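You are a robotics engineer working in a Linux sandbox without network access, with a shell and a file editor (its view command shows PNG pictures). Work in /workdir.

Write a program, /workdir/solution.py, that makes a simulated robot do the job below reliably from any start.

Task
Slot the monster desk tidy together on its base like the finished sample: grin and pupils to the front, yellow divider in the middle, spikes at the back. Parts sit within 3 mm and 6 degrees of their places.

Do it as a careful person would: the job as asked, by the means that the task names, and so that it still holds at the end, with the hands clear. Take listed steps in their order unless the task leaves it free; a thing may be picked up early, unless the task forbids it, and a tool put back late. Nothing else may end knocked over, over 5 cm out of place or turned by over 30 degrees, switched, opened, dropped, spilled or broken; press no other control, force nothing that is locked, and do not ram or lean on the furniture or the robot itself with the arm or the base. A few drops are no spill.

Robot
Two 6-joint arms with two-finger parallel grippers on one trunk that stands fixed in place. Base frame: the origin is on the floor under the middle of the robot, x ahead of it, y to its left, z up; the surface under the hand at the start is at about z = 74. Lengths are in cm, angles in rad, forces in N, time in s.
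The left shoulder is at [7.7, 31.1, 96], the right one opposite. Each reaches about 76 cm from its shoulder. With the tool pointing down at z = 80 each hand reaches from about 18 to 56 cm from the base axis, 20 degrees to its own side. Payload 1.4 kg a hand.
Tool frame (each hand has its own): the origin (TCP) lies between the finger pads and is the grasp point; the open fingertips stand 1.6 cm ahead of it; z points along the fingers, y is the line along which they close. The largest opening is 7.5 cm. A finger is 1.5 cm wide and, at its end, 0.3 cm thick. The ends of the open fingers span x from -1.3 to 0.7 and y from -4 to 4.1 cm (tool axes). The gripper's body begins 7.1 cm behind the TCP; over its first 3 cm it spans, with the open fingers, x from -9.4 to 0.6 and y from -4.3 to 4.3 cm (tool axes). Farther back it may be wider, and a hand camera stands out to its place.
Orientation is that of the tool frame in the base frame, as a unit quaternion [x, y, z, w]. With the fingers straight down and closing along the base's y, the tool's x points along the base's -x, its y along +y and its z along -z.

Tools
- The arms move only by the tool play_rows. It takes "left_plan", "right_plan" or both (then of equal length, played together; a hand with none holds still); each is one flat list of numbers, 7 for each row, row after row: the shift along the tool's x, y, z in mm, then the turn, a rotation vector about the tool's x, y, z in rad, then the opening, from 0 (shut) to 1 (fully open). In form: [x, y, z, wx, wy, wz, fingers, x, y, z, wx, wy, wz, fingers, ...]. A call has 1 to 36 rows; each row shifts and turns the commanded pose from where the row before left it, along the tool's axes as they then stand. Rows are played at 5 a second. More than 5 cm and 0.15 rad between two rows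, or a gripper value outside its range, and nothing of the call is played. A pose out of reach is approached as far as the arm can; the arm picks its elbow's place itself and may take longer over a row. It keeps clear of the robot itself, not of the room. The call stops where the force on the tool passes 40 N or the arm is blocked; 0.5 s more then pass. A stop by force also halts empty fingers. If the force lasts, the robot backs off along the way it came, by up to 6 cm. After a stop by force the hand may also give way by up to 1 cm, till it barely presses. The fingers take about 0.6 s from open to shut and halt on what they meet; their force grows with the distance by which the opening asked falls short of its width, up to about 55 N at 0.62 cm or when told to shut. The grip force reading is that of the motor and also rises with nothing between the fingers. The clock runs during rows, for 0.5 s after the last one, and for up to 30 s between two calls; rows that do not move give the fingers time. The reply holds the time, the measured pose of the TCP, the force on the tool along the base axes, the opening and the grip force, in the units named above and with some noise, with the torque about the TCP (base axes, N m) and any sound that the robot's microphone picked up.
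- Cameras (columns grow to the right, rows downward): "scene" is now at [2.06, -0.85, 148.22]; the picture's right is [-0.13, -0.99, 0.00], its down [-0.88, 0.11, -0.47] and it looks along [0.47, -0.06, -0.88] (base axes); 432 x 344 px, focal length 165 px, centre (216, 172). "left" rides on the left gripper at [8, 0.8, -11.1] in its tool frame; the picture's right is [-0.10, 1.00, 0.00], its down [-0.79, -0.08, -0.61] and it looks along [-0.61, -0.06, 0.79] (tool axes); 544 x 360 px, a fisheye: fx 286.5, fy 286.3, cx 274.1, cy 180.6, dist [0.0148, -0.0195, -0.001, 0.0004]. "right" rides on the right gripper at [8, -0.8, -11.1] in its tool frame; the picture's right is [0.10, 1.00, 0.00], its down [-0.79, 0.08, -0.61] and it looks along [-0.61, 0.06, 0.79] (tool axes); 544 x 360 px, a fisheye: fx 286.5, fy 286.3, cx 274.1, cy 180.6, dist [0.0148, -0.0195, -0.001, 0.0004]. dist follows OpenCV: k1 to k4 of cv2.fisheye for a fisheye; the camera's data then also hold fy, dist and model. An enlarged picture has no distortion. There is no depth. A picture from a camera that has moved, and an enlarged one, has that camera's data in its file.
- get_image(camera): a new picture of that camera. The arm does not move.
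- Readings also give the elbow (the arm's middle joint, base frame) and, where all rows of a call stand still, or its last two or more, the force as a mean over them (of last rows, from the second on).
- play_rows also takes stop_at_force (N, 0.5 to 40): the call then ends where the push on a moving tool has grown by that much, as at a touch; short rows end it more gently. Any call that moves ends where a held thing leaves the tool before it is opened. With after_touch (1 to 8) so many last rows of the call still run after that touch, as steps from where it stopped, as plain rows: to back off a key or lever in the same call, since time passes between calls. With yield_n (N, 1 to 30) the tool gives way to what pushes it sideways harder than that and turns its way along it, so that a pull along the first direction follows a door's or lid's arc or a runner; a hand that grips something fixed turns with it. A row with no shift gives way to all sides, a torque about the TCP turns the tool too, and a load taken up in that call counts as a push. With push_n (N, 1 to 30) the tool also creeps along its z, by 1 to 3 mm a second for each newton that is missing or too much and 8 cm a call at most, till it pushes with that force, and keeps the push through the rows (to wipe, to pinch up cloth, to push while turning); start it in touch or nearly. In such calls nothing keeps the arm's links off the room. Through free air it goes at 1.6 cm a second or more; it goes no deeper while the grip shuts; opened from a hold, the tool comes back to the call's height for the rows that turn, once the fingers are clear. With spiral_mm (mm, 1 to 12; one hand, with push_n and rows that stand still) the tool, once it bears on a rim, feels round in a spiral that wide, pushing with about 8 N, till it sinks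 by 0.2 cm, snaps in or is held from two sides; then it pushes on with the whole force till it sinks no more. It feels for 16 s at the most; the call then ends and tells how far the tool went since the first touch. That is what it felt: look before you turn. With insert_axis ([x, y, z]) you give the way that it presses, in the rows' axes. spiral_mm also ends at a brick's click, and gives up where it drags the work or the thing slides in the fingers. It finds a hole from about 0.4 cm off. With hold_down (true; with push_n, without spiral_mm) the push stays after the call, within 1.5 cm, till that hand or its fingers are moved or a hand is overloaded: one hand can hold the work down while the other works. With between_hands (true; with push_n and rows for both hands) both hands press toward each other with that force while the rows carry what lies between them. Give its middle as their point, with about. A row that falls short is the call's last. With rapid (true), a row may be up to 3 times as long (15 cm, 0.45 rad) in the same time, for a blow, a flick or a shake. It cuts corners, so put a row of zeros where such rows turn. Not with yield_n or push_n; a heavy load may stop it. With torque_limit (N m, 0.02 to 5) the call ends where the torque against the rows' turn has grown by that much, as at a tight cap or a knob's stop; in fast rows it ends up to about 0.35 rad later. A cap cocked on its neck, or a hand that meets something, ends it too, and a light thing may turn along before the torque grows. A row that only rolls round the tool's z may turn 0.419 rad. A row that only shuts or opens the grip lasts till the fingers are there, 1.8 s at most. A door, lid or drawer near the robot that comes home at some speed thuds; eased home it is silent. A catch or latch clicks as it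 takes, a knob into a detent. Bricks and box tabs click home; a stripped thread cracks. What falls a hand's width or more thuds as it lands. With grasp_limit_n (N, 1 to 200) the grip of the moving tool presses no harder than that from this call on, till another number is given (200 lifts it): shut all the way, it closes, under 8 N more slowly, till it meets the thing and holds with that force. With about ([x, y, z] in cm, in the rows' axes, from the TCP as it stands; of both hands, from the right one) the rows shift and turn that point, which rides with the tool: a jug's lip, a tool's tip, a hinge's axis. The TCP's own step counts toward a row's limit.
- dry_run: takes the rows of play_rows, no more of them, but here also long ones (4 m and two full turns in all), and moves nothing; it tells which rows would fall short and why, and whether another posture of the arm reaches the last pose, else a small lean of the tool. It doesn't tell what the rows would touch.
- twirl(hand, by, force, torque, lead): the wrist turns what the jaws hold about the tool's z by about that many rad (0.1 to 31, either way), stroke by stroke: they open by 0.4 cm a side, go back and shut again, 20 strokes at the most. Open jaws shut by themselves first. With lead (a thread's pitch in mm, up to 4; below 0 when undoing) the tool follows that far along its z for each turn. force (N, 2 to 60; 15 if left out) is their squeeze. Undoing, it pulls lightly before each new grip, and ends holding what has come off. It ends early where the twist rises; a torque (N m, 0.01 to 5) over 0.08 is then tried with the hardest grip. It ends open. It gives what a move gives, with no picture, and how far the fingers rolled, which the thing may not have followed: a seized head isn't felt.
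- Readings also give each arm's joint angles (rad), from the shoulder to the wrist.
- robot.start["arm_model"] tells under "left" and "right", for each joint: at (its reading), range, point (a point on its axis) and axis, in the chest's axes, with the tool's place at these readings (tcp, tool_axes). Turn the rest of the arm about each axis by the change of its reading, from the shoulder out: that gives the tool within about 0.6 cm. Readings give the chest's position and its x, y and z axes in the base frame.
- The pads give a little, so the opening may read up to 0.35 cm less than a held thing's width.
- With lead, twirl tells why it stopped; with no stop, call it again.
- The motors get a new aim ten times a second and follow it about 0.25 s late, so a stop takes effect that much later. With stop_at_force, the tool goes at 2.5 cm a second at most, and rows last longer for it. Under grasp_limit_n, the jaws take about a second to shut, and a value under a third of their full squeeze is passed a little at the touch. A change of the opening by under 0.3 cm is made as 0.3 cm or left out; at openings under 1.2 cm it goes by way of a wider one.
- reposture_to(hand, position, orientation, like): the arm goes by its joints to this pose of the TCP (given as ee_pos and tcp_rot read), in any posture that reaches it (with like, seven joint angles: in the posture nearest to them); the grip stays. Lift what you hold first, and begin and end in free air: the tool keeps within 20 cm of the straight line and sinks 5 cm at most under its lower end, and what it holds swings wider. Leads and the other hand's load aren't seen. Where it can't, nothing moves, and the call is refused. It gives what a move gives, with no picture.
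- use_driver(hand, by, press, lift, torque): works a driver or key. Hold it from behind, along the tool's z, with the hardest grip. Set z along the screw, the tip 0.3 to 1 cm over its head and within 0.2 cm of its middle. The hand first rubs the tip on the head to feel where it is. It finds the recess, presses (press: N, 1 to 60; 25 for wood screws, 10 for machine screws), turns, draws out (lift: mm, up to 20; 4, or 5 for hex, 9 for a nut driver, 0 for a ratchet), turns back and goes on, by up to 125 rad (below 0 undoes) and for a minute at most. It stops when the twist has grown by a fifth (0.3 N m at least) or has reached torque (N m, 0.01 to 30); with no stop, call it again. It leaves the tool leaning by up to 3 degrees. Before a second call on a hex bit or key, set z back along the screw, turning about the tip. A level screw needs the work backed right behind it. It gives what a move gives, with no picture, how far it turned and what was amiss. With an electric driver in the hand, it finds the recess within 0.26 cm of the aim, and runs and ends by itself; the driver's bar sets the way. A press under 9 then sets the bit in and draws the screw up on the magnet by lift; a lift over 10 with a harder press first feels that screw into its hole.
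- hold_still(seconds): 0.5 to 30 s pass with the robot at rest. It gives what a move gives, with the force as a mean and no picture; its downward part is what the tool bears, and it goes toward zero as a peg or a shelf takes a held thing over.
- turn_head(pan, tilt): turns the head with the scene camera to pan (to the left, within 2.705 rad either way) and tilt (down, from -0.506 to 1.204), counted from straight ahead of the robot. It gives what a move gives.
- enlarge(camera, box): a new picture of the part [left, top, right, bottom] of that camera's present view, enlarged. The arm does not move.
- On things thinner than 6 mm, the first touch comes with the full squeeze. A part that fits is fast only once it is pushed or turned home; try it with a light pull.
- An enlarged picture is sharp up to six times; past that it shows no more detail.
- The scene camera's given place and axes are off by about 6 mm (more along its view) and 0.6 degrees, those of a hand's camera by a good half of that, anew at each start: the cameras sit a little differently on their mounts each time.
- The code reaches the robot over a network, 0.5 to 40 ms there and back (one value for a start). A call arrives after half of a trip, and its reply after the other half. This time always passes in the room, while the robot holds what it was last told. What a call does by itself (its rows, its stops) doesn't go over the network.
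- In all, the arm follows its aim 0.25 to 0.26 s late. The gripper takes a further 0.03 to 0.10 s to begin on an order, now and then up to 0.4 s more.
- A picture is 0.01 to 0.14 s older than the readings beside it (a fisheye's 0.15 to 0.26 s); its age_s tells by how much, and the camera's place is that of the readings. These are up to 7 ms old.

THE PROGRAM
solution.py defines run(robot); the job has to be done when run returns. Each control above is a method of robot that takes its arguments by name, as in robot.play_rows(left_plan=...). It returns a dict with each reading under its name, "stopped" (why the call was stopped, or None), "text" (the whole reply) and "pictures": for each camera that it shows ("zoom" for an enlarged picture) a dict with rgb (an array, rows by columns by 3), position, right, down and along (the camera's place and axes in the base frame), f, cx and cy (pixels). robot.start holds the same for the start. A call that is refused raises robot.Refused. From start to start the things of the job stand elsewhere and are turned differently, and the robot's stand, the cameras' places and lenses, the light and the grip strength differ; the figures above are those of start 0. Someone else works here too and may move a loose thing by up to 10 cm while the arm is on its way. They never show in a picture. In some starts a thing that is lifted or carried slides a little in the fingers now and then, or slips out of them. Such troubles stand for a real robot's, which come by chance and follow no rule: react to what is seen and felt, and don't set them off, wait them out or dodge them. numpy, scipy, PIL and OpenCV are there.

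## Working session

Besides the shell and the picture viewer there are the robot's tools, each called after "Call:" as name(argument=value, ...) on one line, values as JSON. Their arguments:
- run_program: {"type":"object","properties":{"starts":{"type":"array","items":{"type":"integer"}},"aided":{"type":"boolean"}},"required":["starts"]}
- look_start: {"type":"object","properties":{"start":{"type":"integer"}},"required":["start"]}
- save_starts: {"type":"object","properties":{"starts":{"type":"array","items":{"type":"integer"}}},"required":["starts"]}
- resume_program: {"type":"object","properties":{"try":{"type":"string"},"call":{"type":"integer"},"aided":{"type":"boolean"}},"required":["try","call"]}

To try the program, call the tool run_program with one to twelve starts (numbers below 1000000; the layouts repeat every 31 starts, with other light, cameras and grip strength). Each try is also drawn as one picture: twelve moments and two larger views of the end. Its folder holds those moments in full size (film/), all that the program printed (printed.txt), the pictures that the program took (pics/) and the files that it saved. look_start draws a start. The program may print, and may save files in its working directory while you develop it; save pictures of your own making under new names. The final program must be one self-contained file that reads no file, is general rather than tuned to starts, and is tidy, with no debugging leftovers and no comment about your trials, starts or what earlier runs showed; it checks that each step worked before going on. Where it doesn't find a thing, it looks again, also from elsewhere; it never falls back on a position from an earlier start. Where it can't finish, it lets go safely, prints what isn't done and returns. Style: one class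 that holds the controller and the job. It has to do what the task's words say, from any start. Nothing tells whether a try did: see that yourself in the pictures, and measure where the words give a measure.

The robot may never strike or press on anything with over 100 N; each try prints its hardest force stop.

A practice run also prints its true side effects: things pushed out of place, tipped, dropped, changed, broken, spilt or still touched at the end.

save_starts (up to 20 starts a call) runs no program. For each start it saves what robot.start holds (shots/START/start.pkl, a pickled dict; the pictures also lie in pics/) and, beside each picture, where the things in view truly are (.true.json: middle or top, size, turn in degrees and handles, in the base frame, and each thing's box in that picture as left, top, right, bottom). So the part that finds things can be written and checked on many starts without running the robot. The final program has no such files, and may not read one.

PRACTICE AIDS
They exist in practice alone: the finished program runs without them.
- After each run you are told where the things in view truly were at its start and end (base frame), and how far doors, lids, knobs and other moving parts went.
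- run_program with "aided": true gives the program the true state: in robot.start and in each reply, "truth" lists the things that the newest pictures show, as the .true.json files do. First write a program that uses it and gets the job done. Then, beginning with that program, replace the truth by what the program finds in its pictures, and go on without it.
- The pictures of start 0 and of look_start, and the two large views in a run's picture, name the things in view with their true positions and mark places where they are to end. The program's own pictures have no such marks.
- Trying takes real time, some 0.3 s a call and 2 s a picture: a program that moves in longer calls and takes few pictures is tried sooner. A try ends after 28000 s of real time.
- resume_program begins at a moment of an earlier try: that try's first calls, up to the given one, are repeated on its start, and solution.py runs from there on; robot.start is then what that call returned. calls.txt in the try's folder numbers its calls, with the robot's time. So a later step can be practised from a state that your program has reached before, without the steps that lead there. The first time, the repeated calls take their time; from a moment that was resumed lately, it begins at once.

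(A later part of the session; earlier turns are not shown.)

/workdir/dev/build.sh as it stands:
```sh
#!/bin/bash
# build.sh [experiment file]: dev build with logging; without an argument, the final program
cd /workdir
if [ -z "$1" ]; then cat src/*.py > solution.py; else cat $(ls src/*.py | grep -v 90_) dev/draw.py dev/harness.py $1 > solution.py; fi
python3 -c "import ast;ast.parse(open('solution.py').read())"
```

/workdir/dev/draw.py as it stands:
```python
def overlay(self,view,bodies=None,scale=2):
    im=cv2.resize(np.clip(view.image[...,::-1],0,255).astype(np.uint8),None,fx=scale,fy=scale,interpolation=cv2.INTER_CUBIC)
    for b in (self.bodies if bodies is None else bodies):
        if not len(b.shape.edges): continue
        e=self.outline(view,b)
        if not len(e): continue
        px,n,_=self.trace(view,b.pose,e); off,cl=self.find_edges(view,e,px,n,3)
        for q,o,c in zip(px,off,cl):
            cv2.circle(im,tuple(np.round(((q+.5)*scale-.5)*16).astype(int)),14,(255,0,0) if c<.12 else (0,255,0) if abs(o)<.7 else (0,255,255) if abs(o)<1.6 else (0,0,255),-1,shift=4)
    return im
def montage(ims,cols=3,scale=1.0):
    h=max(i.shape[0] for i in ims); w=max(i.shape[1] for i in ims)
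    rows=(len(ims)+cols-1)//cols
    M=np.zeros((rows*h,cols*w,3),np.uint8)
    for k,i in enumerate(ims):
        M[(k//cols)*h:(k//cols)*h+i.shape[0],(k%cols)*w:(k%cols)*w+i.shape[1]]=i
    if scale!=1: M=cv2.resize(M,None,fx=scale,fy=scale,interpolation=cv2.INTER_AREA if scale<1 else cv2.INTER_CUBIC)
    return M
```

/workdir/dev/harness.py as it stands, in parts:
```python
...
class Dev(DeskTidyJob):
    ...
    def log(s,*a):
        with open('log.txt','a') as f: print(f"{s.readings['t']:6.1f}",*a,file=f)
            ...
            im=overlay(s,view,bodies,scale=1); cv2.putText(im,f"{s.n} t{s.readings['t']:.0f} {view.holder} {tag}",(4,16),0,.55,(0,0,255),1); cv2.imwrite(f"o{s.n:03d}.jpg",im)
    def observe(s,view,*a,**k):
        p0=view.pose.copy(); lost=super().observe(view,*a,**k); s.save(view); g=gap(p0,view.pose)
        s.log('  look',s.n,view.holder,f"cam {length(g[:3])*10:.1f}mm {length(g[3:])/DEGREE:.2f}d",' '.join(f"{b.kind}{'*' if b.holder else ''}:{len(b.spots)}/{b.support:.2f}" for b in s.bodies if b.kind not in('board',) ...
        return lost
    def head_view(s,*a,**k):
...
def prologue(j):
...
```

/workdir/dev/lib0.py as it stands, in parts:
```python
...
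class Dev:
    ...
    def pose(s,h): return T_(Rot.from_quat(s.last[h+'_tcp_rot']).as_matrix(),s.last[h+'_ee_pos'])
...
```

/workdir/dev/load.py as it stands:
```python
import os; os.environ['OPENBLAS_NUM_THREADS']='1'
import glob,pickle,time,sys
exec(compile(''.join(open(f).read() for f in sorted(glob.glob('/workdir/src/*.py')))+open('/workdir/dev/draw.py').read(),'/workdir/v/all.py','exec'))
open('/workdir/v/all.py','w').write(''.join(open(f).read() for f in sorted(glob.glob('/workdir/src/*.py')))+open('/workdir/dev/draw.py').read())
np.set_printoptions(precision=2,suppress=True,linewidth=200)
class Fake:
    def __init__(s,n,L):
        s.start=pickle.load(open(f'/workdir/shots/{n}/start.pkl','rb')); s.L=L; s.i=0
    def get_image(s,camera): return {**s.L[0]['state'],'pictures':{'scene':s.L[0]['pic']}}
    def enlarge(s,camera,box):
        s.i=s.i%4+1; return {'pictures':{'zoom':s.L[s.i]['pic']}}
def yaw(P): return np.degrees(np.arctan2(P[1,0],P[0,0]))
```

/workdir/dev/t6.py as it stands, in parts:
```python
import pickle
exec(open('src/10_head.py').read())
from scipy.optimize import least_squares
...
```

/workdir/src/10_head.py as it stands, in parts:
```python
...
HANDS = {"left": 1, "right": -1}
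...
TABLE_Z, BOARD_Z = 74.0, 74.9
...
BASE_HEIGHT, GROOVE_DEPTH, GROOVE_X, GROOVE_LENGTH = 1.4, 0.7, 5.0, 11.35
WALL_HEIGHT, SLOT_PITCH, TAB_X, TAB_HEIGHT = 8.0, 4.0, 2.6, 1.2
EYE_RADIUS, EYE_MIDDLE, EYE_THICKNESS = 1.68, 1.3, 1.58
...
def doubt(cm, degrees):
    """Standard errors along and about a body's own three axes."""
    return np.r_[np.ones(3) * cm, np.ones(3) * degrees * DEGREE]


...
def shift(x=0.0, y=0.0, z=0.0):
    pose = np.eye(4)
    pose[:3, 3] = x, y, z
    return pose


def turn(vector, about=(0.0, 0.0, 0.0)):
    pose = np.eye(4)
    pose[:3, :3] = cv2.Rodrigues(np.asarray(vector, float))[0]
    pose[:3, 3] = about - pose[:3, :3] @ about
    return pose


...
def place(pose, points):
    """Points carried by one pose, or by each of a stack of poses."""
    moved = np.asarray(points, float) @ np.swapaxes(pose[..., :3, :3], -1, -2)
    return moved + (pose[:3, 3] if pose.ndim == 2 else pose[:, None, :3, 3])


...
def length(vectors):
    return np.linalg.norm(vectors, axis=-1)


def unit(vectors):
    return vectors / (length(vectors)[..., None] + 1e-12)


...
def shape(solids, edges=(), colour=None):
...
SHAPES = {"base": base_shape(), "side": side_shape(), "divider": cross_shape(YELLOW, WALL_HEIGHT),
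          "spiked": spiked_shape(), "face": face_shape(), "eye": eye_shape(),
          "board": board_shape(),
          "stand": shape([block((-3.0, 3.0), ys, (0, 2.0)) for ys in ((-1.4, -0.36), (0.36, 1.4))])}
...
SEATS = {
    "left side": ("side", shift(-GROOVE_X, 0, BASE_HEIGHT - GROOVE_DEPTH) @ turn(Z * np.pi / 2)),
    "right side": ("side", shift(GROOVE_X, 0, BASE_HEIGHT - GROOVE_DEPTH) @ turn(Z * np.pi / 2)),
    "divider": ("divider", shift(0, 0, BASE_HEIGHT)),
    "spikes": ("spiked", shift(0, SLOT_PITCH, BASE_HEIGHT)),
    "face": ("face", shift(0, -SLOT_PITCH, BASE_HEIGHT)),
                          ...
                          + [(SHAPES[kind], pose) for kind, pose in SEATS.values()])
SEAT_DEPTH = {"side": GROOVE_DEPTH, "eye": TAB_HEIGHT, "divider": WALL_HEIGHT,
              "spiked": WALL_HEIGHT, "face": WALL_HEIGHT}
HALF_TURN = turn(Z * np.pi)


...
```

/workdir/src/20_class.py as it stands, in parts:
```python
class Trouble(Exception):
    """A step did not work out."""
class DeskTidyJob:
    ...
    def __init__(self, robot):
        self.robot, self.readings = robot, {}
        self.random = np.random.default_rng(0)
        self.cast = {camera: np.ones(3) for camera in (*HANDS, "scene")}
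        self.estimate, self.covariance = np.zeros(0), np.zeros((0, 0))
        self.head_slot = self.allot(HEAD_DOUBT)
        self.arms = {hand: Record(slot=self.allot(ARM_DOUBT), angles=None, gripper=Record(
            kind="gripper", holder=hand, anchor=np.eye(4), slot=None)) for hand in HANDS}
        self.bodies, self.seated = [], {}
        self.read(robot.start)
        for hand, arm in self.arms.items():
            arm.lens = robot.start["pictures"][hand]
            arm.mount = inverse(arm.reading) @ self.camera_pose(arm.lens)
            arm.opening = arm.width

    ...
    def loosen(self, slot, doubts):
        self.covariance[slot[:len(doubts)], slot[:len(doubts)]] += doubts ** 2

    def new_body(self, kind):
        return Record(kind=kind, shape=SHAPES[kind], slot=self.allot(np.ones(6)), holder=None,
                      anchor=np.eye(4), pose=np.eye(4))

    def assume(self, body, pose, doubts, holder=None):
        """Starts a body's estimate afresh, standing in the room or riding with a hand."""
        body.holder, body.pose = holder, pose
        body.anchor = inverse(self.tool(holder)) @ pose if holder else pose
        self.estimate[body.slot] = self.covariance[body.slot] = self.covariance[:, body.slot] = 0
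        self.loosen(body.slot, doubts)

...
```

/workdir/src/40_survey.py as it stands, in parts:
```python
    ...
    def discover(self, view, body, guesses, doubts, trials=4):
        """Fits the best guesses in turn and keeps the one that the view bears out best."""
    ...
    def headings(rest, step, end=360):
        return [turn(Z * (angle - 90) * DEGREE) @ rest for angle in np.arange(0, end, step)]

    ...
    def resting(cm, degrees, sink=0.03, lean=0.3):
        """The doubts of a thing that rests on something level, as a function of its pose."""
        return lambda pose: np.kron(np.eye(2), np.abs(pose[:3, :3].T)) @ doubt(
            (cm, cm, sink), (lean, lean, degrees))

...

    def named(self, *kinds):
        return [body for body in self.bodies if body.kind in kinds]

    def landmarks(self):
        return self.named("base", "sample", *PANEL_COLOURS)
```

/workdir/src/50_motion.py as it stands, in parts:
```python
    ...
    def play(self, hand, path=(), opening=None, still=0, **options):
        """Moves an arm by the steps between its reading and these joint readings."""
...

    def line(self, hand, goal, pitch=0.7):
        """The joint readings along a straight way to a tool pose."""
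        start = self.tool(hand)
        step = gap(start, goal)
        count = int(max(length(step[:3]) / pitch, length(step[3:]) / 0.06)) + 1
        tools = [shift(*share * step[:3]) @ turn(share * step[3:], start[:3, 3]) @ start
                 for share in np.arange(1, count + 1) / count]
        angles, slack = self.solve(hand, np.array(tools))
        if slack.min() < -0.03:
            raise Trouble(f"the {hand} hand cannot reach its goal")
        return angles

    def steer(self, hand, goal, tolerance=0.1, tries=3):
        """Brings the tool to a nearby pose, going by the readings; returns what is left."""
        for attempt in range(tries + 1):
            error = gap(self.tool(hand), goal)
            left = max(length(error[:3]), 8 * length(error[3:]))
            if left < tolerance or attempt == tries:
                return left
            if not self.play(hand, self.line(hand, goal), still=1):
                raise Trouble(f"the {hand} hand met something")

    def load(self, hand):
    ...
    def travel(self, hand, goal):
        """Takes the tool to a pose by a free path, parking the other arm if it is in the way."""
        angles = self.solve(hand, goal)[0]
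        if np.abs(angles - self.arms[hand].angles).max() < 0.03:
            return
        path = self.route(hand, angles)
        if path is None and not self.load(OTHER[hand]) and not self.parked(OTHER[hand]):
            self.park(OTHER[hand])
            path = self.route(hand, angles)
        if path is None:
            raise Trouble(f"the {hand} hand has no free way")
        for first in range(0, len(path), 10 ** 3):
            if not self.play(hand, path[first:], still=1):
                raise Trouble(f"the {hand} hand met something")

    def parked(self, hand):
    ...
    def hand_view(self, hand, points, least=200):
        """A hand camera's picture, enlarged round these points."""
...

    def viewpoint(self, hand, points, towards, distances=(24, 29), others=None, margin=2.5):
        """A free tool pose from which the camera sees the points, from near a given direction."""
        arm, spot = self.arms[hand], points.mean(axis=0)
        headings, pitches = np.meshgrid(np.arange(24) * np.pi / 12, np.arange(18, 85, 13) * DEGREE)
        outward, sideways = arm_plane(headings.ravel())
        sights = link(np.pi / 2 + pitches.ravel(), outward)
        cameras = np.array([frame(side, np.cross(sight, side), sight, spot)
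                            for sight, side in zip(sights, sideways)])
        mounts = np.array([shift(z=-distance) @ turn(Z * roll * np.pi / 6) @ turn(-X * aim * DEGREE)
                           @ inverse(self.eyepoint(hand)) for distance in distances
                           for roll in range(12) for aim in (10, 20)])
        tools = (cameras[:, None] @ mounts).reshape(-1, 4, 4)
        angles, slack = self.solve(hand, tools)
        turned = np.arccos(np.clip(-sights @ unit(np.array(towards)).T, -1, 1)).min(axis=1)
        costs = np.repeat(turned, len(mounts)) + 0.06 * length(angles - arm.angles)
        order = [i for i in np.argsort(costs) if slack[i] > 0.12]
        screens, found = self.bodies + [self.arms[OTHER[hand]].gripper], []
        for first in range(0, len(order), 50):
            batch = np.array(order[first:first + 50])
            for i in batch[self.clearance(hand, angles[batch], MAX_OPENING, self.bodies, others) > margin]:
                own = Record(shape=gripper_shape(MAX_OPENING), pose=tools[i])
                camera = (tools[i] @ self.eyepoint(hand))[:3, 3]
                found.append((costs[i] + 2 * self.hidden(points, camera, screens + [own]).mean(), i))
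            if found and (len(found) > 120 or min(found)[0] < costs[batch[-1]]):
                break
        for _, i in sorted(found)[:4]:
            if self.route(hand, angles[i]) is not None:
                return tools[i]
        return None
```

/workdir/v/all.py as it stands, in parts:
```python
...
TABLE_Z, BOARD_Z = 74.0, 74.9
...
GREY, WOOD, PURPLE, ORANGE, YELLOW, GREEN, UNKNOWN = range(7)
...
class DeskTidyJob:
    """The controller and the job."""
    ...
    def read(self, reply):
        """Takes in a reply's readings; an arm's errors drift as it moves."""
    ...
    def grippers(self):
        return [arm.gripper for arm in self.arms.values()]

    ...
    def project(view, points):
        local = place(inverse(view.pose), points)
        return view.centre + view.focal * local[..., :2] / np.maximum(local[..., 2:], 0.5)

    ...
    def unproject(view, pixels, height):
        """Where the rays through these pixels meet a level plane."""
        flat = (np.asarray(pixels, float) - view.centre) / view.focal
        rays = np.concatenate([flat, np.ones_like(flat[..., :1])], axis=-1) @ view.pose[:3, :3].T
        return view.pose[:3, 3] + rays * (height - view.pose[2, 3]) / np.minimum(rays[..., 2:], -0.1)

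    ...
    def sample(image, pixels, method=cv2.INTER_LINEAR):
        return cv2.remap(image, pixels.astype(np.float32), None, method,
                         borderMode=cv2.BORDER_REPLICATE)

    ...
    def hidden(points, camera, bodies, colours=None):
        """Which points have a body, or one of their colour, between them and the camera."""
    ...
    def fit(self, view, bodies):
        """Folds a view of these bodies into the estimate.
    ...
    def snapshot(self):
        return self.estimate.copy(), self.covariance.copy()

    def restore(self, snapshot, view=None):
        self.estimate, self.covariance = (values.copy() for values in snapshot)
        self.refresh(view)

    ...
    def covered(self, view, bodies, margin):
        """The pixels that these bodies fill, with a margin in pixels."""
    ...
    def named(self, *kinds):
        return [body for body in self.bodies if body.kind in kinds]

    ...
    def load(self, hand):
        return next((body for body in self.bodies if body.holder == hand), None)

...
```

View /workdir/v/m.png

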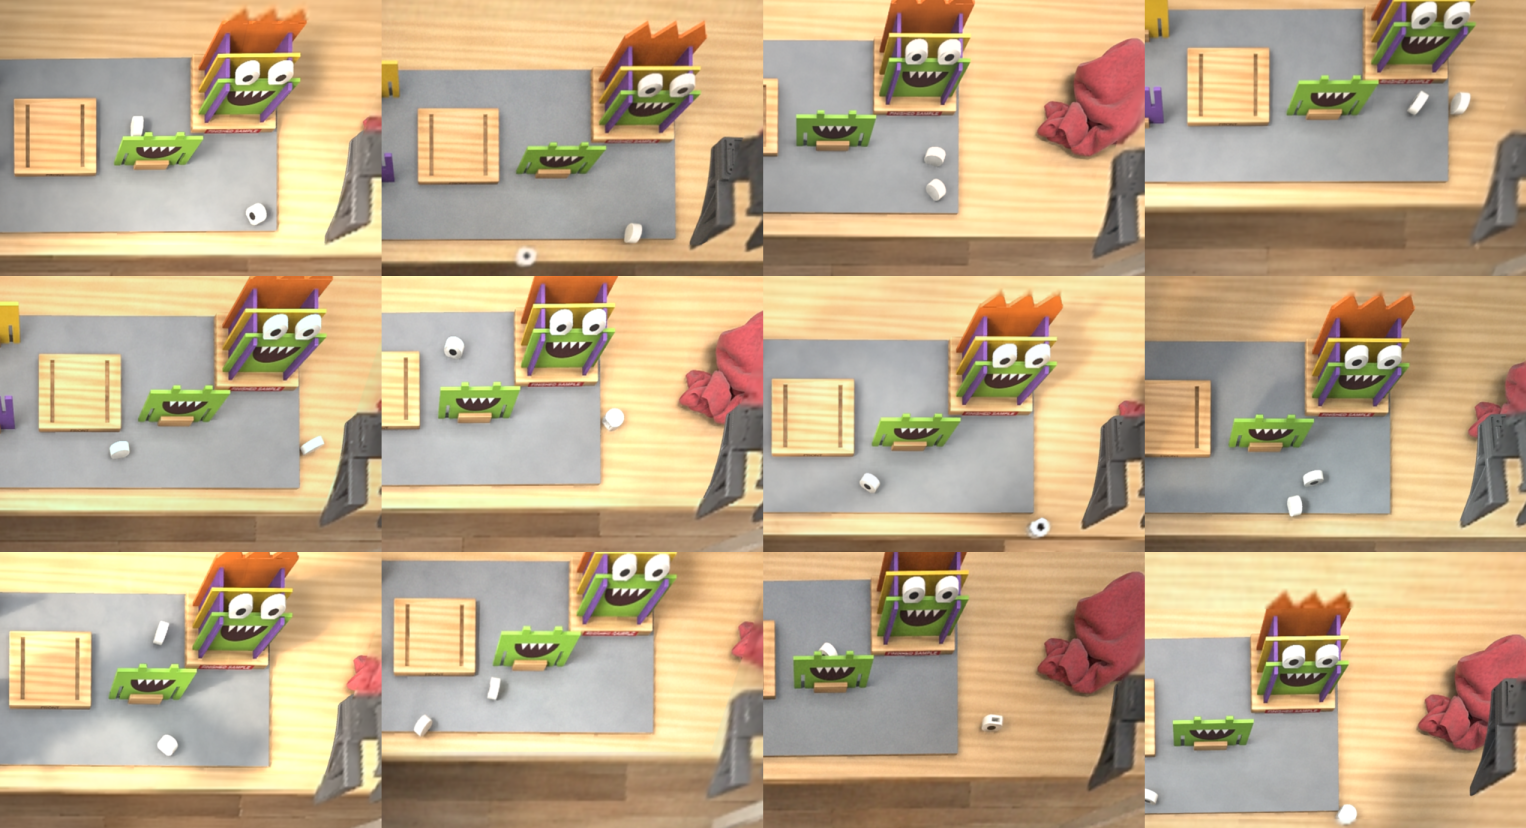

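```bash
cd /workdir; cat > dev/t16.py <<'E'
exec(open('dev/load.py').read())
import json
H=pickle.load(open('v/heads.pkl','rb'))
def eye_spots(self,view):
    scale=view.focal*-view.pose[2,2]/(view.pose[2,3]-BOARD_Z)
    blue=np.clip(view.image[...,2],0,255).astype(np.uint8)
    ground=cv2.medianBlur(blue,int(4*scale)*2+1)+8.0
    white=(view.label==GREY)&(blue>1.12*ground)&~self.covered(view,self.named('sample')+self.grippers(),4)
    mask=cv2.morphologyEx(white.astype(np.uint8),cv2.MORPH_OPEN,np.ones((int(.6*scale),)*2,np.uint8))
    n,lab,st,c=cv2.connectedComponentsWithStats(mask); out=[]
    for i in range(1,n):
        a=st[i,4]/scale**2
        if a>1: out.append((round(float(np.mean((blue/ground)[lab==i])),2),round(a,1),self.unproject(view,c[i],BOARD_Z+1.3)[:2].round(1).tolist()))
    return sorted(out,reverse=True)
for n,(d,v) in H.items():
    j=DeskTidyJob.__new__(DeskTidyJob); j.__dict__=d
    T=[t['centre'][:2] for t in json.load(open(glob.glob(f'shots/{n}/**/*scene*.true.json',recursive=True)[0]))['things'] if 'eye' in t['name']]
    print(n,T,eye_spots(j,v)[:6])
E
python3 dev/t16.py | sed 's/np.float64//g'
```

```text
0 [[31.0, -39.4], [46.9, -17.8]] [(1.52, (5.1), [15.4, -44.5]), (1.5, (5.5), [15.2, 44.8]), (1.4, (7.8), [48.0, -18.0]), (1.37, (4.9), [47.0, 58.9]), (1.28, (3.1), [22.0, 30.5]), (1.27, (7.7), [56.9, 23.7])]
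12 [[29.0, -40.1], [25.0, -20.6]] [(1.92, (2.5), [15.2, -45.0]), (1.76, (1.7), [14.4, 44.6]), (1.71, (2.8), [15.4, -60.6]), (1.61, (6.5), [24.2, -20.0]), (1.54, (5.8), [29.2, -40.4]), (1.34, (9.5), [55.7, 19.5])]
13 [[43.1, -24.1], [37.1, -24.3]] [(1.38, (5.9), [37.2, -25.4]), (1.34, (5.6), [43.6, -25.0]), (1.33, (2.4), [59.8, 39.2]), (1.17, (4.4), [17.6, 41.3]), (1.17, (3.0), [62.3, 38.1])]
15 [[52.5, -50.7], [52.0, -42.5]] [(1.62, (4.2), [15.3, -46.0]), (1.61, (12.3), [68.0, 17.5]), (1.6, (7.6), [52.8, -43.7]), (1.57, (8.5), [52.7, -51.5]), (1.43, (4.3), [16.0, 44.5]), (1.3, (15.8), [43.4, 53.5])]
16 [[39.7, -15.2], [41.1, -51.0]] [(1.49, (12.5), [61.8, 18.2]), (1.47, (6.6), [41.1, -51.0]), (1.37, (6.2), [40.4, -15.5]), (1.35, (12.8), [41.8, 53.6]), (1.18, (1.1), [51.4, -30.0]), (1.15, (2.9), [17.6, 40.6])]
17 [[57.7, -6.8], [45.4, -36.4]] [(1.78, (3.8), [15.2, -44.9]), (1.43, (2.2), [15.3, -61.0]), (1.37, (9.2), [45.3, -35.3]), (1.33, (15.5), [17.1, 43.7]), (1.25, (9.4), [61.1, 35.2]), (1.24, (6.9), [58.6, -5.9])]
18 [[25.6, -44.8], [33.3, -13.3]] [(1.9, (1.2), [15.1, -44.6]), (1.71, (8.6), [25.3, -44.1]), (1.49, (4.3), [15.8, 46.2]), (1.36, (4.5), [56.5, 24.3]), (1.34, (6.2), [34.2, -13.3]), (1.26, (8.1), [18.6, 41.7])]
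19 [[34.3, -24.2], [29.3, -20.8]] [(1.61, (2.8), [15.6, -45.4]), (1.47, (8.6), [30.0, -21.0]), (1.46, (6.2), [35.3, -24.3]), (1.36, (2.9), [15.9, 45.5]), (1.27, (3.0), [56.4, 29.3]), (1.22, (2.8), [23.4, 43.1])]
20 [[36.6, -24.5], [57.1, -23.2]] [(1.53, (13.3), [62.0, 24.8]), (1.53, (1.0), [14.9, 45.6]), (1.32, (7.1), [57.1, -22.6]), (1.29, (9.9), [36.5, -23.8]), (1.26, (5.8), [17.7, 42.4]), (1.25, (6.2), [17.0, 49.8])]
22 [[38.8, -1.0], [45.7, -13.9]] [(1.6, (5.2), [15.2, -44.4]), (1.44, (2.7), [24.0, -62.4]), (1.4, (5.0), [49.1, 59.2]), (1.39, (11.6), [68.6, 23.6]), (1.34, (3.8), [33.2, 51.8]), (1.3, (5.7), [40.2, -0.5])]
4 [[38.6, -34.9], [50.9, -5.1]] [(2.21, (5.9), [15.4, -44.5]), (1.75, (1.8), [40.1, -34.4]), (1.66, (1.3), [39.9, -36.3]), (1.52, (4.6), [53.1, -5.5]), (1.49, (1.3), [14.5, -60.4]), (1.35, (2.2), [61.4, 39.8])]
7 [[26.1, 5.9], [22.7, -30.4]] [(2.4, (4.8), [15.5, -44.8]), (1.84, (1.1), [53.5, 49.4]), (1.57, (9.8), [23.2, -29.9]), (1.42, (1.7), [15.1, 45.0]), (1.37, (5.5), [26.9, 6.1]), (1.23, (1.1), [49.8, 40.6])]
```

```bash
cd /workdir; python3 - <<'E'
import re
def sub(f,a,b,n=1):
    s=open(f).read(); assert a in s,(f,a); open(f,'w').write(s.replace(a,b,n))
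sub('src/10_head.py','''    "left side": ("side", shift(-GROOVE_X, 0, BASE_HEIGHT - GROOVE_DEPTH) @ turn(Z * np.pi / 2)),
    "right side": ("side", shift(GROOVE_X, 0, BASE_HEIGHT - GROOVE_DEPTH) @ turn(Z * np.pi / 2)),
''','''    "right side": ("side", shift(GROOVE_X, 0, BASE_HEIGHT - GROOVE_DEPTH) @ turn(Z * np.pi / 2)),
    "left side": ("side", shift(-GROOVE_X, 0, BASE_HEIGHT - GROOVE_DEPTH) @ turn(Z * np.pi / 2)),
''')
sub('src/10_head.py','''SEAT_DEPTH = {"side": GROOVE_DEPTH, "eye": TAB_HEIGHT, "divider": WALL_HEIGHT,
              "spiked": WALL_HEIGHT, "face": WALL_HEIGHT}
HALF_TURN = turn(Z * np.pi)
''','''HALF_TURN, QUARTER_TURN = turn(Z * np.pi), turn(X * np.pi / 2)
# For each kind: the heights over its seat at which it enters a joint, and the seats that bear it.
CROSS_JOINT = ((WALL_HEIGHT, WALL_HEIGHT / 2), ("left side", "right side"))
JOINTS = {"side": ((GROOVE_DEPTH,), ()), "eye": ((TAB_HEIGHT,), ("face",)),
          "divider": CROSS_JOINT, "spiked": CROSS_JOINT, "face": CROSS_JOINT}
EYE_RESTS = [np.eye(4), QUARTER_TURN, inverse(QUARTER_TURN), QUARTER_TURN @ QUARTER_TURN]
''')
sub('src/20_class.py','self.bodies, self.seated = [], {}','self.bodies = []')
sub('src/50_motion.py','''        for first in range(0, len(path), 10 ** 3):
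            if not self.play(hand, path[first:], still=1):
                raise Trouble(f"the {hand} hand met something")
''','''        self.move(hand, path)
''')
sub('src/50_motion.py','''            if not self.play(hand, self.line(hand, goal), still=1):
                raise Trouble(f"the {hand} hand met something")
''','''            self.move(hand, self.line(hand, goal))
''')
sub('src/50_motion.py','''    def line(self, hand''','''    def move(self, hand, path):
        """Plays a path and makes sure that nothing was met or lost on it."""
        free, load = self.play(hand, path, still=1), self.load(hand)
        if load and self.arms[hand].width < 0.25:
            self.forget(load)
            raise Trouble(f"the {load.kind} slipped out of the {hand} hand")
        if not free:
            raise Trouble(f"the {hand} hand met something")

    def line(self, hand''')
s=open('src/50_motion.py').read()
a=s.index('    def observe('); b=s.index('    def viewpoint(')
s=s[:a]+'''    def observe(self, view, focus=None):
        """Folds a view into the estimate; tells whether the body in focus could be seen."""
        bodies, before = self.named("eye") + self.landmarks(), self.snapshot()
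        self.fit(view, bodies)
        sure = [body for body in bodies if len(body.spots) < 20 or body.support > 0.35]
        if len(sure) < len(bodies):
            self.restore(before, view)
            self.fit(view, sure)
        if focus is None or focus.support > 0.8:
            return True
        plain, support, after = focus.spots, focus.support, self.snapshot()
        for scale in (1, 3):
            self.restore(before, view)
            self.fit(view, [body for body in sure if body is not focus])
            self.unsettle(focus, 0.35 * scale, 3.5 * scale)
            self.fit(view, [focus])
            if focus.support > support + 0.1 and len(focus.spots) > 0.6 * len(plain):
                support, after = focus.support, self.snapshot()
                if support > 0.8:
                    break
        self.restore(after, view)
        focus.support = support
        return support > 0.45

    def unsettle(self, body, cm, degrees):
        """Allows for a body having slid between the fingers, or on what it rests on."""
        if body.holder:
            closing = np.abs(body.pose[:3, :3].T @ self.tool(body.holder)[:3, 1])
            self.loosen(body.slot, doubt(cm * (1 - closing), degrees * closing))
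        else:
            self.loosen(body.slot, self.resting(cm, degrees, 0.1 * cm, 0.3 * degrees)(body.pose))

    def look(self, hand, body, *more, least=200):
        corners = np.vstack([place(part.pose, part.shape.box.corners) for part in (body, *more)])
        return self.observe(self.hand_view(hand, corners, least), body)

'''+s[b:]
open('src/50_motion.py','w').write(s)
sub('src/40_survey.py','''    def named(self''','''    def white_spots(self, view):
        """Where patches that might be loose eyes lie, the likeliest first."""
        scale = view.focal * -view.pose[2, 2] / (view.pose[2, 3] - BOARD_Z)
        known = self.covered(view, self.landmarks() + self.named("eye") + self.grippers(), 4)
        blue = np.clip(view.image[..., 2], 0, 255).astype(np.uint8)
        blue[known] = np.median(blue)
        contrast = blue / (cv2.medianBlur(blue, min(int(4 * scale), 120) * 2 + 1) + 8.0)
        white = (view.label == GREY) & (contrast > 1.08) & ~known
        white = cv2.morphologyEx(white.astype(np.uint8), cv2.MORPH_OPEN,
                                 np.ones((int(0.5 * scale) + 1,) * 2, np.uint8))
        _, patches, stats, centres = cv2.connectedComponentsWithStats(white)
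        spots, found = self.unproject(view, centres, BOARD_Z + 1.2), []
        on_board = place(inverse(self.named("board")[0].pose), spots)
        for i, area in enumerate(stats[:, 4] / scale ** 2):
            if i and 1 < area < 30 and abs(on_board[i, 0]) < 54 and abs(on_board[i, 1]) < 24:
                found.append(((contrast[patches == i].mean() - 1) * min(area / 5, 1, 12 / area), i))
        return [spots[i] for _, i in sorted(found, reverse=True)]

    def floor_heights(self, spot, margin):
        """The heights of the surfaces within a margin of a spot."""
        board = self.named("board")[0]
        outside = (np.abs(place(inverse(board.pose), spot)) - board.shape.high)[:2].max()
        return [height for height, there in ((BOARD_Z, outside < margin), (TABLE_Z, outside > -margin))
                if there]

    @staticmethod
    def grounded(body, pose, height):
        """The pose, raised or lowered till the body touches a level surface."""
        lowest = place(pose, np.vstack([piece.corners for piece in body.shape.solids]))[:, 2].min()
        return shift(z=height - lowest) @ pose

    def pupil_seen(self, view, eye):
        """Turns an eye's estimate so that its pupil is where the view shows it, if it does."""
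        facing = unit(place(inverse(eye.pose), view.pose[:3, 3]) - EYE_MIDDLE * Z)[1]
        ring = np.array([(np.cos(a), 0, np.sin(a)) for a in np.arange(12) * np.pi / 6])
        middle = np.array([0, np.sign(facing) * EYE_THICKNESS / 2, 1.44])
        points = place(eye.pose, middle + np.vstack([0.45 * ring, 1.1 * ring]))
        if abs(facing) < 0.3 or self.hidden(points, view.pose[:3, 3], self.bodies + self.grippers()).sum() > 6:
            return False
        inner, outer = self.sample(view.image, self.project(view, points).reshape(2, -1, 2))[..., 1]
        if (np.percentile(inner, 30) < 0.7 * np.median(outer)) != (facing < 0):
            self.assume(eye, eye.pose @ HALF_TURN, doubt(0.1, 2), eye.holder)
        return True

    def inspect(self, spot):
        """Takes a close look at a white patch and notes it if it is an eye."""
        eye = self.new_body("eye")
        around = spot + 2.0 * SHAPES["eye"].box.corners - 2 * Z
        hand = self.go_and_see(around / 2 + spot / 2, [(-0.5, 0, 1)])
        view = self.hand_view(hand, around, 220)
        self.observe(view)
        spot = min(self.white_spots(view), key=lambda other: length(other - spot), default=spot)
        rests = [self.grounded(eye, pose, height) for height in self.floor_heights(spot, 1.5)
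                 for rest in EYE_RESTS for pose in self.headings(rest, 15)]
        guesses = self.guesses(view, eye, rests, spot, 1.6)
        if self.discover(view, eye, guesses, self.resting(0.3, 8, 0.05, 1.5), trials=10):
            normal = eye.pose[:3, 1]
            hand = self.go_and_see(place(eye.pose, eye.shape.box.corners), [normal + Z, Z - normal])
            view = self.hand_view(hand, place(eye.pose, eye.shape.box.corners), 160)
            if not (self.observe(view, eye) and self.pupil_seen(view, eye)):
                self.forget(eye)

    def go_and_see(self, points, towards):
        """Brings a free hand's camera to where it sees these points; returns that hand."""
        for hand in sorted(HANDS, key=lambda hand: -HANDS[hand] * points[0, 1]):
            tool = None if self.load(hand) else self.viewpoint(hand, points, towards, (20, 25))
            if tool is not None:
                self.travel(hand, tool)
                return hand
        raise Trouble("no camera can be brought to look")

    def forget(self, body):
        self.bodies = [other for other in self.bodies if other is not body]

    def named(self''')
E
cat > dev/x4.py <<'E'
def experiment(j):
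    base=prologue(j); v=j.last_head; data=[]
    oh=j.hand_view
    def hv(*a,**k):
        v=oh(*a,**k); data.append(pickle.loads(pickle.dumps(({k:x for k,x in j.__dict__.items() if k not in('robot','last_head','hand_view')},v,a)))); return v
    j.hand_view=hv
    spots=j.white_spots(v); j.log('spots',np.array(spots)[:,:2].tolist())
    for s in spots[:4]:
        if len(j.named('eye'))==2: break
        try: j.inspect(s)
        except Trouble as t: j.log('trouble',t)
        j.log('eyes',[(place(e.pose,(0,0,1.5)).round(1).tolist(),round(np.degrees(np.arctan2(e.pose[1,0],e.pose[0,0]))),round(np.degrees(np.arccos(e.pose[2,2].clip(-1,1)))),round(e.pose[2,1],1)) for e in j.named('eye')])
    pickle.dump(data,open('eyes.pkl','wb'))
E
sed -i 's/lost=super().observe(view,\*a,\*\*k)/ok=super().observe(view,*a,**k)/; s/,.LOST .+str(\[b.kind for b in lost\]) if lost else ..)/,"" if ok else "LOST")/; s/        return lost/        return ok/' dev/harness.py; grep -n "LOST" dev/harness.py | cut -c1-50
cat > dev/t16.py <<'E'
exec(open('dev/load.py').read())
import json
H=pickle.load(open('v/heads.pkl','rb'))
for n,(d,v) in H.items():
    j=DeskTidyJob.__new__(DeskTidyJob); j.__dict__=d
    T=np.array([t['centre'][:2] for t in json.load(open(glob.glob(f'shots/{n}/**/*scene*.true.json',recursive=True)[0]))['things'] if 'eye' in t['name']])
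    print(n,[('E' if length(T-s[:2]).min()<3 else str(s[:2].round())) for s in j.white_spots(v)])
E
python3 dev/t16.py
```

```text
21:        s.log('  look',s.n,view.holder,f"cam {l
0 ['E', '[ 48. -25.]', 'E', '[ 44. -13.]', '[23. 32.]', '[ 46. -31.]']
12 ['E', 'E', '[ 47. -30.]', '[ 43. -17.]', '[42.  2.]']
13 ['E', 'E', '[ 52. -12.]', '[49.  2.]', '[ 49. -15.]']
15 ['E', 'E', '[ 59. -31.]', '[ 54. -18.]', '[55. 17.]', '[54.  1.]', '[50. 16.]', '[58. 26.]', '[69. 18.]', '[51. 31.]', '[ 55. -37.]']
16 ['E', 'E', '[ 53. -31.]', '[ 48. -18.]', '[47.  1.]', '[ 50. -37.]', '[51. 23.]']
17 ['E', 'E', '[ 53. -15.]', '[49. -2.]']
18 ['E', 'E', '[ 44. -13.]', '[ 47. -25.]']
19 ['E', 'E', '[ 48. -22.]', '[44. -8.]', '[23. 43.]', '[ 45. -26.]']
20 ['E', 'E', '[49.  7.]', '[63. 25.]', '[ 53. -24.]', '[52. 29.]', '[ 48. -12.]', '[49. 25.]', '[59.  5.]', '[36. 30.]', '[ 60. -26.]', '[43. 22.]', '[41. 30.]']
22 ['[ 60. -26.]', 'E', 'E', '[ 55. -12.]', '[ 58. -24.]', '[ 55. -31.]', '[54.  6.]', '[33. 44.]', '[56. 24.]', '[50. 21.]']
4 ['E', 'E', '[ 54. -12.]', 'E', '[50.  2.]', '[ 50. -15.]']
7 ['E', 'E', '[ 42. -11.]', '[40.  3.]', '[38.  3.]']
```

```bash
cd /workdir; dev/build.sh dev/x4.py
```

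```text
(no output)
```

Call:
run_program(starts=[0,4,7,12,15,17,18,22], aided=true)

```text
start 0: the program ran to its end; ended at 59 s after 28 calls; force stops 0; side effects: none; picture: runs/014_start0/film.png
truly, at the start (base frame, cm): side panel middle [39.5, 14.5, 79.2], turned -90.0 degrees; side panel middle [39.5, 29.0, 79.2], turned -90.0 degrees; spiked panel middle [52.0, 30.0, 80.9], turned -90.0 degrees; divider panel middle [55.5, 14.5, 78.9], turned -90.0 degrees; face panel middle [41.0, -20.5, 79.5], turned -90.0 degrees; wooden eye middle [31.0, -39.4, 76.4], turned -152.0 degrees; wooden eye middle [46.9, -17.8, 76.4], turned 0.0 degrees; finished desk tidy middle [53.3, -35.5, 81.6], turned -90.0 degrees; red jumper middle [48.3, -69.9, 76.7], its own corners (two of the hem, then the upper outer ends) [[49.2, -60.6, 74.5], [53.5, -81.1, 74.2], [47.2, -72.0, 74.1], [46.0, -70.7, 74.1]], the middle of its top edge [55.5, -72.4, 74.2], 15% lying open
truly, at the end (base frame, cm): side panel middle [39.5, 14.5, 79.2], turned -90.0 degrees; side panel middle [39.5, 29.0, 79.2], turned -90.0 degrees; spiked panel middle [52.0, 30.0, 80.9], turned -90.0 degrees; divider panel middle [55.5, 14.5, 78.9], turned -90.0 degrees; face panel middle [41.0, -20.5, 79.5], turned -90.0 degrees; wooden eye middle [31.0, -39.4, 76.4], turned -152.0 degrees; wooden eye middle [46.9, -17.8, 76.4], turned 0.0 degrees; finished desk tidy middle [53.3, -35.5, 81.6], turned -90.0 degrees; desk tidy base middle [45.5, -3.0, 75.6], turned -90.0 degrees; desk tidy project board middle [44.5, -3.0, 75.4], turned -90.0 degrees; red jumper middle [48.3, -69.9, 76.7], its own corners (two of the hem, then the upper outer ends) [[49.2, -60.6, 74.5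], [53.5, -81.1, 74.2], [47.2, -72.0, 74.1], [46.0, -70.7, 74.1]], the middle of its top edge [55.5, -72.4, 74.2], 15% lying open

start 4: the program ran to its end; ended at 64 s after 28 calls; force stops 0; side effects: none; picture: runs/014_start4/film.png
truly, at the start (base frame, cm): side panel middle [44.5, 29.5, 79.2], turned -90.0 degrees; side panel middle [44.5, 44.0, 79.2], turned -90.0 degrees; spiked panel middle [57.0, 45.0, 80.9], turned -90.0 degrees; divider panel middle [60.5, 29.5, 78.9], turned -90.0 degrees; face panel middle [46.0, -5.5, 79.5], turned -90.0 degrees; wooden eye middle [38.6, -34.9, 75.5], turned 82.0 degrees; wooden eye middle [50.9, -5.1, 76.4], turned -131.0 degrees; red jumper middle [53.3, -54.9, 76.7], its own corners (two of the hem, then the upper outer ends) [[54.2, -45.6, 74.5], [58.6, -66.1, 74.2], [52.2, -57.0, 74.1], [51.1, -55.7, 74.1]], the middle of its top edge [60.5, -57.3, 74.2], 15% lying open; finished desk tidy middle [58.3, -20.5, 81.6], turned -90.0 degrees
truly, at the end (base frame, cm): side panel middle [44.5, 29.5, 79.2], turned -90.0 degrees; side panel middle [44.5, 44.0, 79.2], turned -90.0 degrees; spiked panel middle [57.0, 45.0, 80.9], turned -90.0 degrees; divider panel middle [60.5, 29.5, 78.9], turned -90.0 degrees; face panel middle [46.0, -5.5, 79.5], turned -90.0 degrees; wooden eye middle [38.6, -34.9, 75.5], turned 82.0 degrees; wooden eye middle [50.9, -5.1, 76.4], turned -131.0 degrees; finished desk tidy middle [58.3, -20.5, 81.6], turned -90.0 degrees; desk tidy base middle [50.5, 12.0, 75.6], turned -90.0 degrees; desk tidy project board middle [49.5, 12.0, 75.4], turned -90.0 degrees

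start 7: the program ran to its end; ended at 53 s after 24 calls; force stops 0; side effects: none; picture: runs/014_start7/film.png
truly, at the start (base frame, cm): side panel middle [34.5, 29.5, 79.2], turned -90.0 degrees; side panel middle [34.5, 44.0, 79.2], turned -90.0 degrees; spiked panel middle [47.0, 45.0, 80.9], turned -90.0 degrees; divider panel middle [50.5, 29.5, 78.9], turned -90.0 degrees; face panel middle [36.0, -5.5, 79.5], turned -90.0 degrees; wooden eye middle [26.1, 5.9, 76.4], turned -109.0 degrees; wooden eye middle [22.7, -30.4, 74.8], turned -30.0 degrees; desk tidy base middle [40.5, 12.0, 75.6], turned -90.0 degrees; desk tidy project board middle [39.5, 12.0, 75.4], turned -90.0 degrees; finished desk tidy middle [48.3, -20.5, 81.6], turned -90.0 degrees
truly, at the end (base frame, cm): side panel middle [34.5, 29.5, 79.2], turned -90.0 degrees; side panel middle [34.5, 44.0, 79.2], turned -90.0 degrees; spiked panel middle [47.0, 45.0, 80.9], turned -90.0 degrees; divider panel middle [50.5, 29.5, 78.9], turned -90.0 degrees; face panel middle [36.0, -5.5, 79.5], turned -90.0 degrees; wooden eye middle [26.1, 5.9, 76.4], turned -109.0 degrees; wooden eye middle [22.7, -30.4, 74.8], turned -30.0 degrees; desk tidy project board middle [39.5, 12.0, 75.4], turned -90.0 degrees; desk tidy base middle [40.5, 12.0, 75.6], turned -90.0 degrees; finished desk tidy middle [48.3, -20.5, 81.6], turned -90.0 degrees; red jumper middle [43.3, -54.9, 76.7], its own corners (two of the hem, then the upper outer ends) [[44.2, -45.6, 74.5], [48.6, -66.1, 74.2], [42.2, -57.0, 74.1], [41.1, -55.7, 74.1]], the middle of its top edge [50.5, -57.3, 74.2], 15% lying open

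start 12: the program ran to its end; ended at 52 s after 24 calls; force stops 0; side effects: none; picture: runs/014_start12/film.png
truly, at the start (base frame, cm): side panel middle [39.5, 9.5, 79.2], turned -90.0 degrees; side panel middle [39.5, 24.0, 79.2], turned -90.0 degrees; spiked panel middle [52.0, 25.0, 80.9], turned -90.0 degrees; divider panel middle [55.5, 9.5, 78.9], turned -90.0 degrees; face panel middle [41.0, -25.5, 79.5], turned -90.0 degrees; wooden eye middle [29.0, -40.1, 76.4], turned -5.0 degrees; wooden eye middle [25.0, -20.6, 74.8], turned 75.0 degrees; desk tidy base middle [45.5, -8.0, 75.6], turned -90.0 degrees; desk tidy project board middle [44.5, -8.0, 75.4], turned -90.0 degrees; finished desk tidy middle [53.3, -40.5, 81.6], turned -90.0 degrees
truly, at the end (base frame, cm): side panel middle [39.5, 9.5, 79.2], turned -90.0 degrees; side panel middle [39.5, 24.0, 79.2], turned -90.0 degrees; spiked panel middle [52.0, 25.0, 80.9], turned -90.0 degrees; divider panel middle [55.5, 9.5, 78.9], turned -90.0 degrees; face panel middle [41.0, -25.5, 79.5], turned -90.0 degrees; wooden eye middle [29.0, -40.1, 76.4], turned -5.0 degrees; wooden eye middle [25.0, -20.6, 74.8], turned 75.0 degrees; finished desk tidy middle [53.3, -40.5, 81.6], turned -90.0 degrees; desk tidy base middle [45.5, -8.0, 75.6], turned -90.0 degrees; desk tidy project board middle [44.5, -8.0, 75.4], turned -90.0 degrees; red jumper middle [48.3, -74.9, 76.7], its own corners (two of the hem, then the upper outer ends) [[49.2, -65.6, 74.5], [53.5, -86.1, 74.2], [47.2, -77.0, 74.1], [46.0, -75.7, 74.1]], the middle of its top edge [55.5, -77.4, 74.2], 15% lying open

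start 15: the program ran to its end; ended at 48 s after 24 calls; force stops 0; side effects: none; picture: runs/014_start15/film.png
truly, at the start (base frame, cm): side panel middle [49.5, 9.5, 79.2], turned -90.0 degrees; side panel middle [49.5, 24.0, 79.2], turned -90.0 degrees; spiked panel middle [62.0, 25.0, 80.9], turned -90.0 degrees; divider panel middle [65.5, 9.5, 78.9], turned -90.0 degrees; face panel middle [51.0, -25.5, 79.5], turned -90.0 degrees; wooden eye middle [52.5, -50.7, 75.5], turned -4.0 degrees; wooden eye middle [52.0, -42.5, 76.4], turned 149.0 degrees; finished desk tidy middle [63.3, -40.5, 81.6], turned -90.0 degrees
truly, at the end (base frame, cm): side panel middle [49.5, 9.5, 79.2], turned -90.0 degrees; side panel middle [49.5, 24.0, 79.2], turned -90.0 degrees; spiked panel middle [62.0, 25.0, 80.9], turned -90.0 degrees; divider panel middle [65.5, 9.5, 78.9], turned -90.0 degrees; face panel middle [51.0, -25.5, 79.5], turned -90.0 degrees; wooden eye middle [52.5, -50.7, 75.5], turned -4.0 degrees; wooden eye middle [52.0, -42.5, 76.4], turned 149.0 degrees; finished desk tidy middle [63.3, -40.5, 81.6], turned -90.0 degrees; red jumper middle [58.3, -74.9, 76.7], its own corners (two of the hem, then the upper outer ends) [[59.2, -65.6, 74.5], [63.5, -86.1, 74.2], [57.2, -77.0, 74.1], [56.0, -75.7, 74.1]], the middle of its top edge [65.5, -77.4, 74.2], 15% lying open; desk tidy base middle [55.5, -8.0, 75.6], turned -90.0 degrees; desk tidy project board middle [54.5, -8.0, 75.4], turned -90.0 degrees

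start 17: the program ran to its end; ended at 48 s after 24 calls; force stops 0; side effects: none; picture: runs/014_start17/film.png
truly, at the start (base frame, cm): side panel middle [44.5, 24.5, 79.2], turned -90.0 degrees; side panel middle [44.5, 39.0, 79.2], turned -90.0 degrees; spiked panel middle [57.0, 40.0, 80.9], turned -90.0 degrees; divider panel middle [60.5, 24.5, 78.9], turned -90.0 degrees; face panel middle [46.0, -10.5, 79.5], turned -90.0 degrees; wooden eye middle [57.7, -6.8, 76.4], turned -107.0 degrees; wooden eye middle [45.4, -36.4, 74.8], turned 39.0 degrees; red jumper middle [53.3, -59.9, 76.7], its own corners (two of the hem, then the upper outer ends) [[54.2, -50.6, 74.5], [58.5, -71.1, 74.2], [52.2, -62.0, 74.1], [51.0, -60.7, 74.1]], the middle of its top edge [60.5, -62.4, 74.2], 15% lying open; finished desk tidy middle [58.3, -25.5, 81.6], turned -90.0 degrees
truly, at the end (base frame, cm): side panel middle [44.5, 24.5, 79.2], turned -90.0 degrees; side panel middle [44.5, 39.0, 79.2], turned -90.0 degrees; spiked panel middle [57.0, 40.0, 80.9], turned -90.0 degrees; divider panel middle [60.5, 24.5, 78.9], turned -90.0 degrees; face panel middle [46.0, -10.5, 79.5], turned -90.0 degrees; wooden eye middle [57.7, -6.8, 76.4], turned -107.0 degrees; wooden eye middle [45.4, -36.4, 74.8], turned 39.0 degrees; finished desk tidy middle [58.3, -25.5, 81.6], turned -90.0 degrees; red jumper middle [53.3, -59.9, 76.7], its own corners (two of the hem, then the upper outer ends) [[54.2, -50.6, 74.5], [58.5, -71.1, 74.2], [52.2, -62.0, 74.1], [51.0, -60.7, 74.1]], the middle of its top edge [60.5, -62.4, 74.2], 15% lying open; desk tidy project board middle [49.5, 7.0, 75.4], turned -90.0 degrees; desk tidy base middle [50.5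, 7.0, 75.6], turned -90.0 degrees

start 18: the program ran to its end; ended at 55 s after 26 calls; force stops 0; side effects: none; picture: runs/014_start18/film.png
truly, at the start (base frame, cm): side panel middle [39.5, 14.5, 79.2], turned -90.0 degrees; side panel middle [39.5, 29.0, 79.2], turned -90.0 degrees; spiked panel middle [52.0, 30.0, 80.9], turned -90.0 degrees; divider panel middle [55.5, 14.5, 78.9], turned -90.0 degrees; face panel middle [41.0, -20.5, 79.5], turned -90.0 degrees; wooden eye middle [25.6, -44.8, 74.8], turned 120.0 degrees; wooden eye middle [33.3, -13.3, 76.4], turned -123.0 degrees; desk tidy base middle [45.5, -3.0, 75.6], turned -90.0 degrees; desk tidy project board middle [44.5, -3.0, 75.4], turned -90.0 degrees; finished desk tidy middle [53.3, -35.5, 81.6], turned -90.0 degrees
truly, at the end (base frame, cm): side panel middle [39.5, 14.5, 79.2], turned -90.0 degrees; side panel middle [39.5, 29.0, 79.2], turned -90.0 degrees; spiked panel middle [52.0, 30.0, 80.9], turned -90.0 degrees; divider panel middle [55.5, 14.5, 78.9], turned -90.0 degrees; face panel middle [41.0, -20.5, 79.5], turned -90.0 degrees; wooden eye middle [25.6, -44.8, 74.8], turned 120.0 degrees; wooden eye middle [33.3, -13.3, 76.4], turned -123.0 degrees; desk tidy base middle [45.5, -3.0, 75.6], turned -90.0 degrees; desk tidy project board middle [44.5, -3.0, 75.4], turned -90.0 degrees; finished desk tidy middle [53.3, -35.5, 81.6], turned -90.0 degrees

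start 22: the program ran to its end; ended at 59 s after 28 calls; force stops 0; side effects: none; picture: runs/014_start22/film.png
truly, at the start (base frame, cm): side panel middle [49.5, 14.5, 79.2], turned -90.0 degrees; side panel middle [49.5, 29.0, 79.2], turned -90.0 degrees; spiked panel middle [62.0, 30.0, 80.9], turned -90.0 degrees; divider panel middle [65.5, 14.5, 78.9], turned -90.0 degrees; face panel middle [51.0, -20.5, 79.5], turned -90.0 degrees; wooden eye middle [38.8, -1.0, 76.4], turned 139.0 degrees; wooden eye middle [45.7, -13.9, 76.4], turned 171.0 degrees; finished desk tidy middle [63.3, -35.5, 81.6], turned -90.0 degrees; red jumper middle [58.3, -69.9, 76.7], its own corners (two of the hem, then the upper outer ends) [[59.2, -60.6, 74.5], [63.6, -81.1, 74.2], [57.3, -72.0, 74.1], [56.1, -70.7, 74.1]], the middle of its top edge [65.5, -72.3, 74.2], 15% lying open
truly, at the end (base frame, cm): side panel middle [49.5, 14.5, 79.2], turned -90.0 degrees; side panel middle [49.5, 29.0, 79.2], turned -90.0 degrees; spiked panel middle [62.0, 30.0, 80.9], turned -90.0 degrees; divider panel middle [65.5, 14.5, 78.9], turned -90.0 degrees; face panel middle [51.0, -20.5, 79.5], turned -90.0 degrees; wooden eye middle [38.8, -1.0, 76.4], turned 139.0 degrees; wooden eye middle [45.7, -13.9, 76.4], turned 171.0 degrees; desk tidy project board middle [54.5, -3.0, 75.4], turned -90.0 degrees; desk tidy base middle [55.5, -3.0, 75.6], turned -90.0 degrees; finished desk tidy middle [63.3, -35.5, 81.6], turned -90.0 degrees
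```

```bash
cd /workdir; for s in 0 4 7 12 15 17 18 22; do echo "== $s"; grep -E "trouble|eyes|Error|real" runs/014_start$s/log.txt | tail -3 | cut -c1-200; grep -o " eye:[0-9./]*" runs/014_start$s/log.txt | tr -d '\n'; echo; done
```

```text
== 0
  50.8 eyes [([47.5, -18.2, 76.4], 0, 1, np.float64(0.0))]
  59.0 eyes [([47.4, -18.2, 76.4], 0, 0, np.float64(0.0)), ([45.5, -33.1, 76.4], 92, 1, np.float64(0.0))]
  59.0 real 77 cpu 21
 eye:99/0.73 eye:64/0.95 eye:42/1.00 eye:58/0.45 eye:73/0.97 eye:66/0.51
== 4
  53.4 eyes [([39.3, -35.2, 75.5], 82, 179, np.float64(0.0))]
  64.4 eyes [([39.3, -35.2, 75.5], 82, 179, np.float64(0.0)), ([51.9, -5.4, 76.4], -132, 1, np.float64(-0.0))]
  64.4 real 72 cpu 19
 eye:93/0.88 eye:67/0.91 eye:75/0.97
== 7
  43.2 eyes [([22.4, -30.4, 74.8], -30, 90, np.float64(1.0))]
  52.5 eyes [([22.3, -30.4, 74.8], -30, 90, np.float64(1.0)), ([26.0, 6.3, 76.4], -108, 1, np.float64(0.0))]
  52.5 real 59 cpu 13
 eye:59/0.92 eye:99/0.98
== 12
  42.9 eyes [([24.4, -20.7, 74.9], 75, 87, np.float64(-1.0))]
  51.7 eyes [([24.4, -20.6, 74.9], 75, 87, np.float64(-1.0)), ([28.3, -40.3, 76.4], -6, 0, np.float64(-0.0))]
  51.7 real 52 cpu 14
 eye:83/0.92 eye:71/0.93
== 15
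  39.2 eyes [([52.1, -42.8, 76.4], 149, 1, np.float64(-0.0))]
  48.2 eyes [([52.1, -42.8, 76.4], 149, 1, np.float64(-0.0)), ([52.6, -51.0, 75.5], -3, 1, np.float64(0.0))]
  48.2 real 63 cpu 15
 eye:75/0.91 eye:75/0.99 eye:18/0.89 eye:75/0.97
== 17
  40.2 eyes [([45.6, -35.8, 74.8], 40, 89, np.float64(1.0))]
  48.1 eyes [([45.5, -35.8, 74.8], 41, 89, np.float64(1.0)), ([40.7, 47.9, 76.4], -165, 1, np.float64(-0.0))]
  48.1 real 64 cpu 15
 eye:59/1.00 eye:8/0.48
== 18
  47.5 eyes [([25.1, -45.3, 74.9], 119, 88, np.float64(-1.0))]
  55.1 eyes [([25.2, -45.2, 74.9], 119, 88, np.float64(-1.0)), ([33.2, -13.3, 76.5], -124, 1, np.float64(0.0))]
  55.1 real 65 cpu 15
 eye:83/0.95 eye:99/0.87
== 22
  49.7 eyes [([40.0, -0.7, 76.4], 138, 1, np.float64(0.0))]
  58.9 eyes [([40.0, -0.7, 76.4], 140, 1, np.float64(0.0)), ([34.8, -10.9, 75.5], -89, 1, np.float64(-0.0))]
  58.9 real 72 cpu 19
 eye:49/0.67 eye:98/0.62 eye:30/1.00 eye:99/0.53
```

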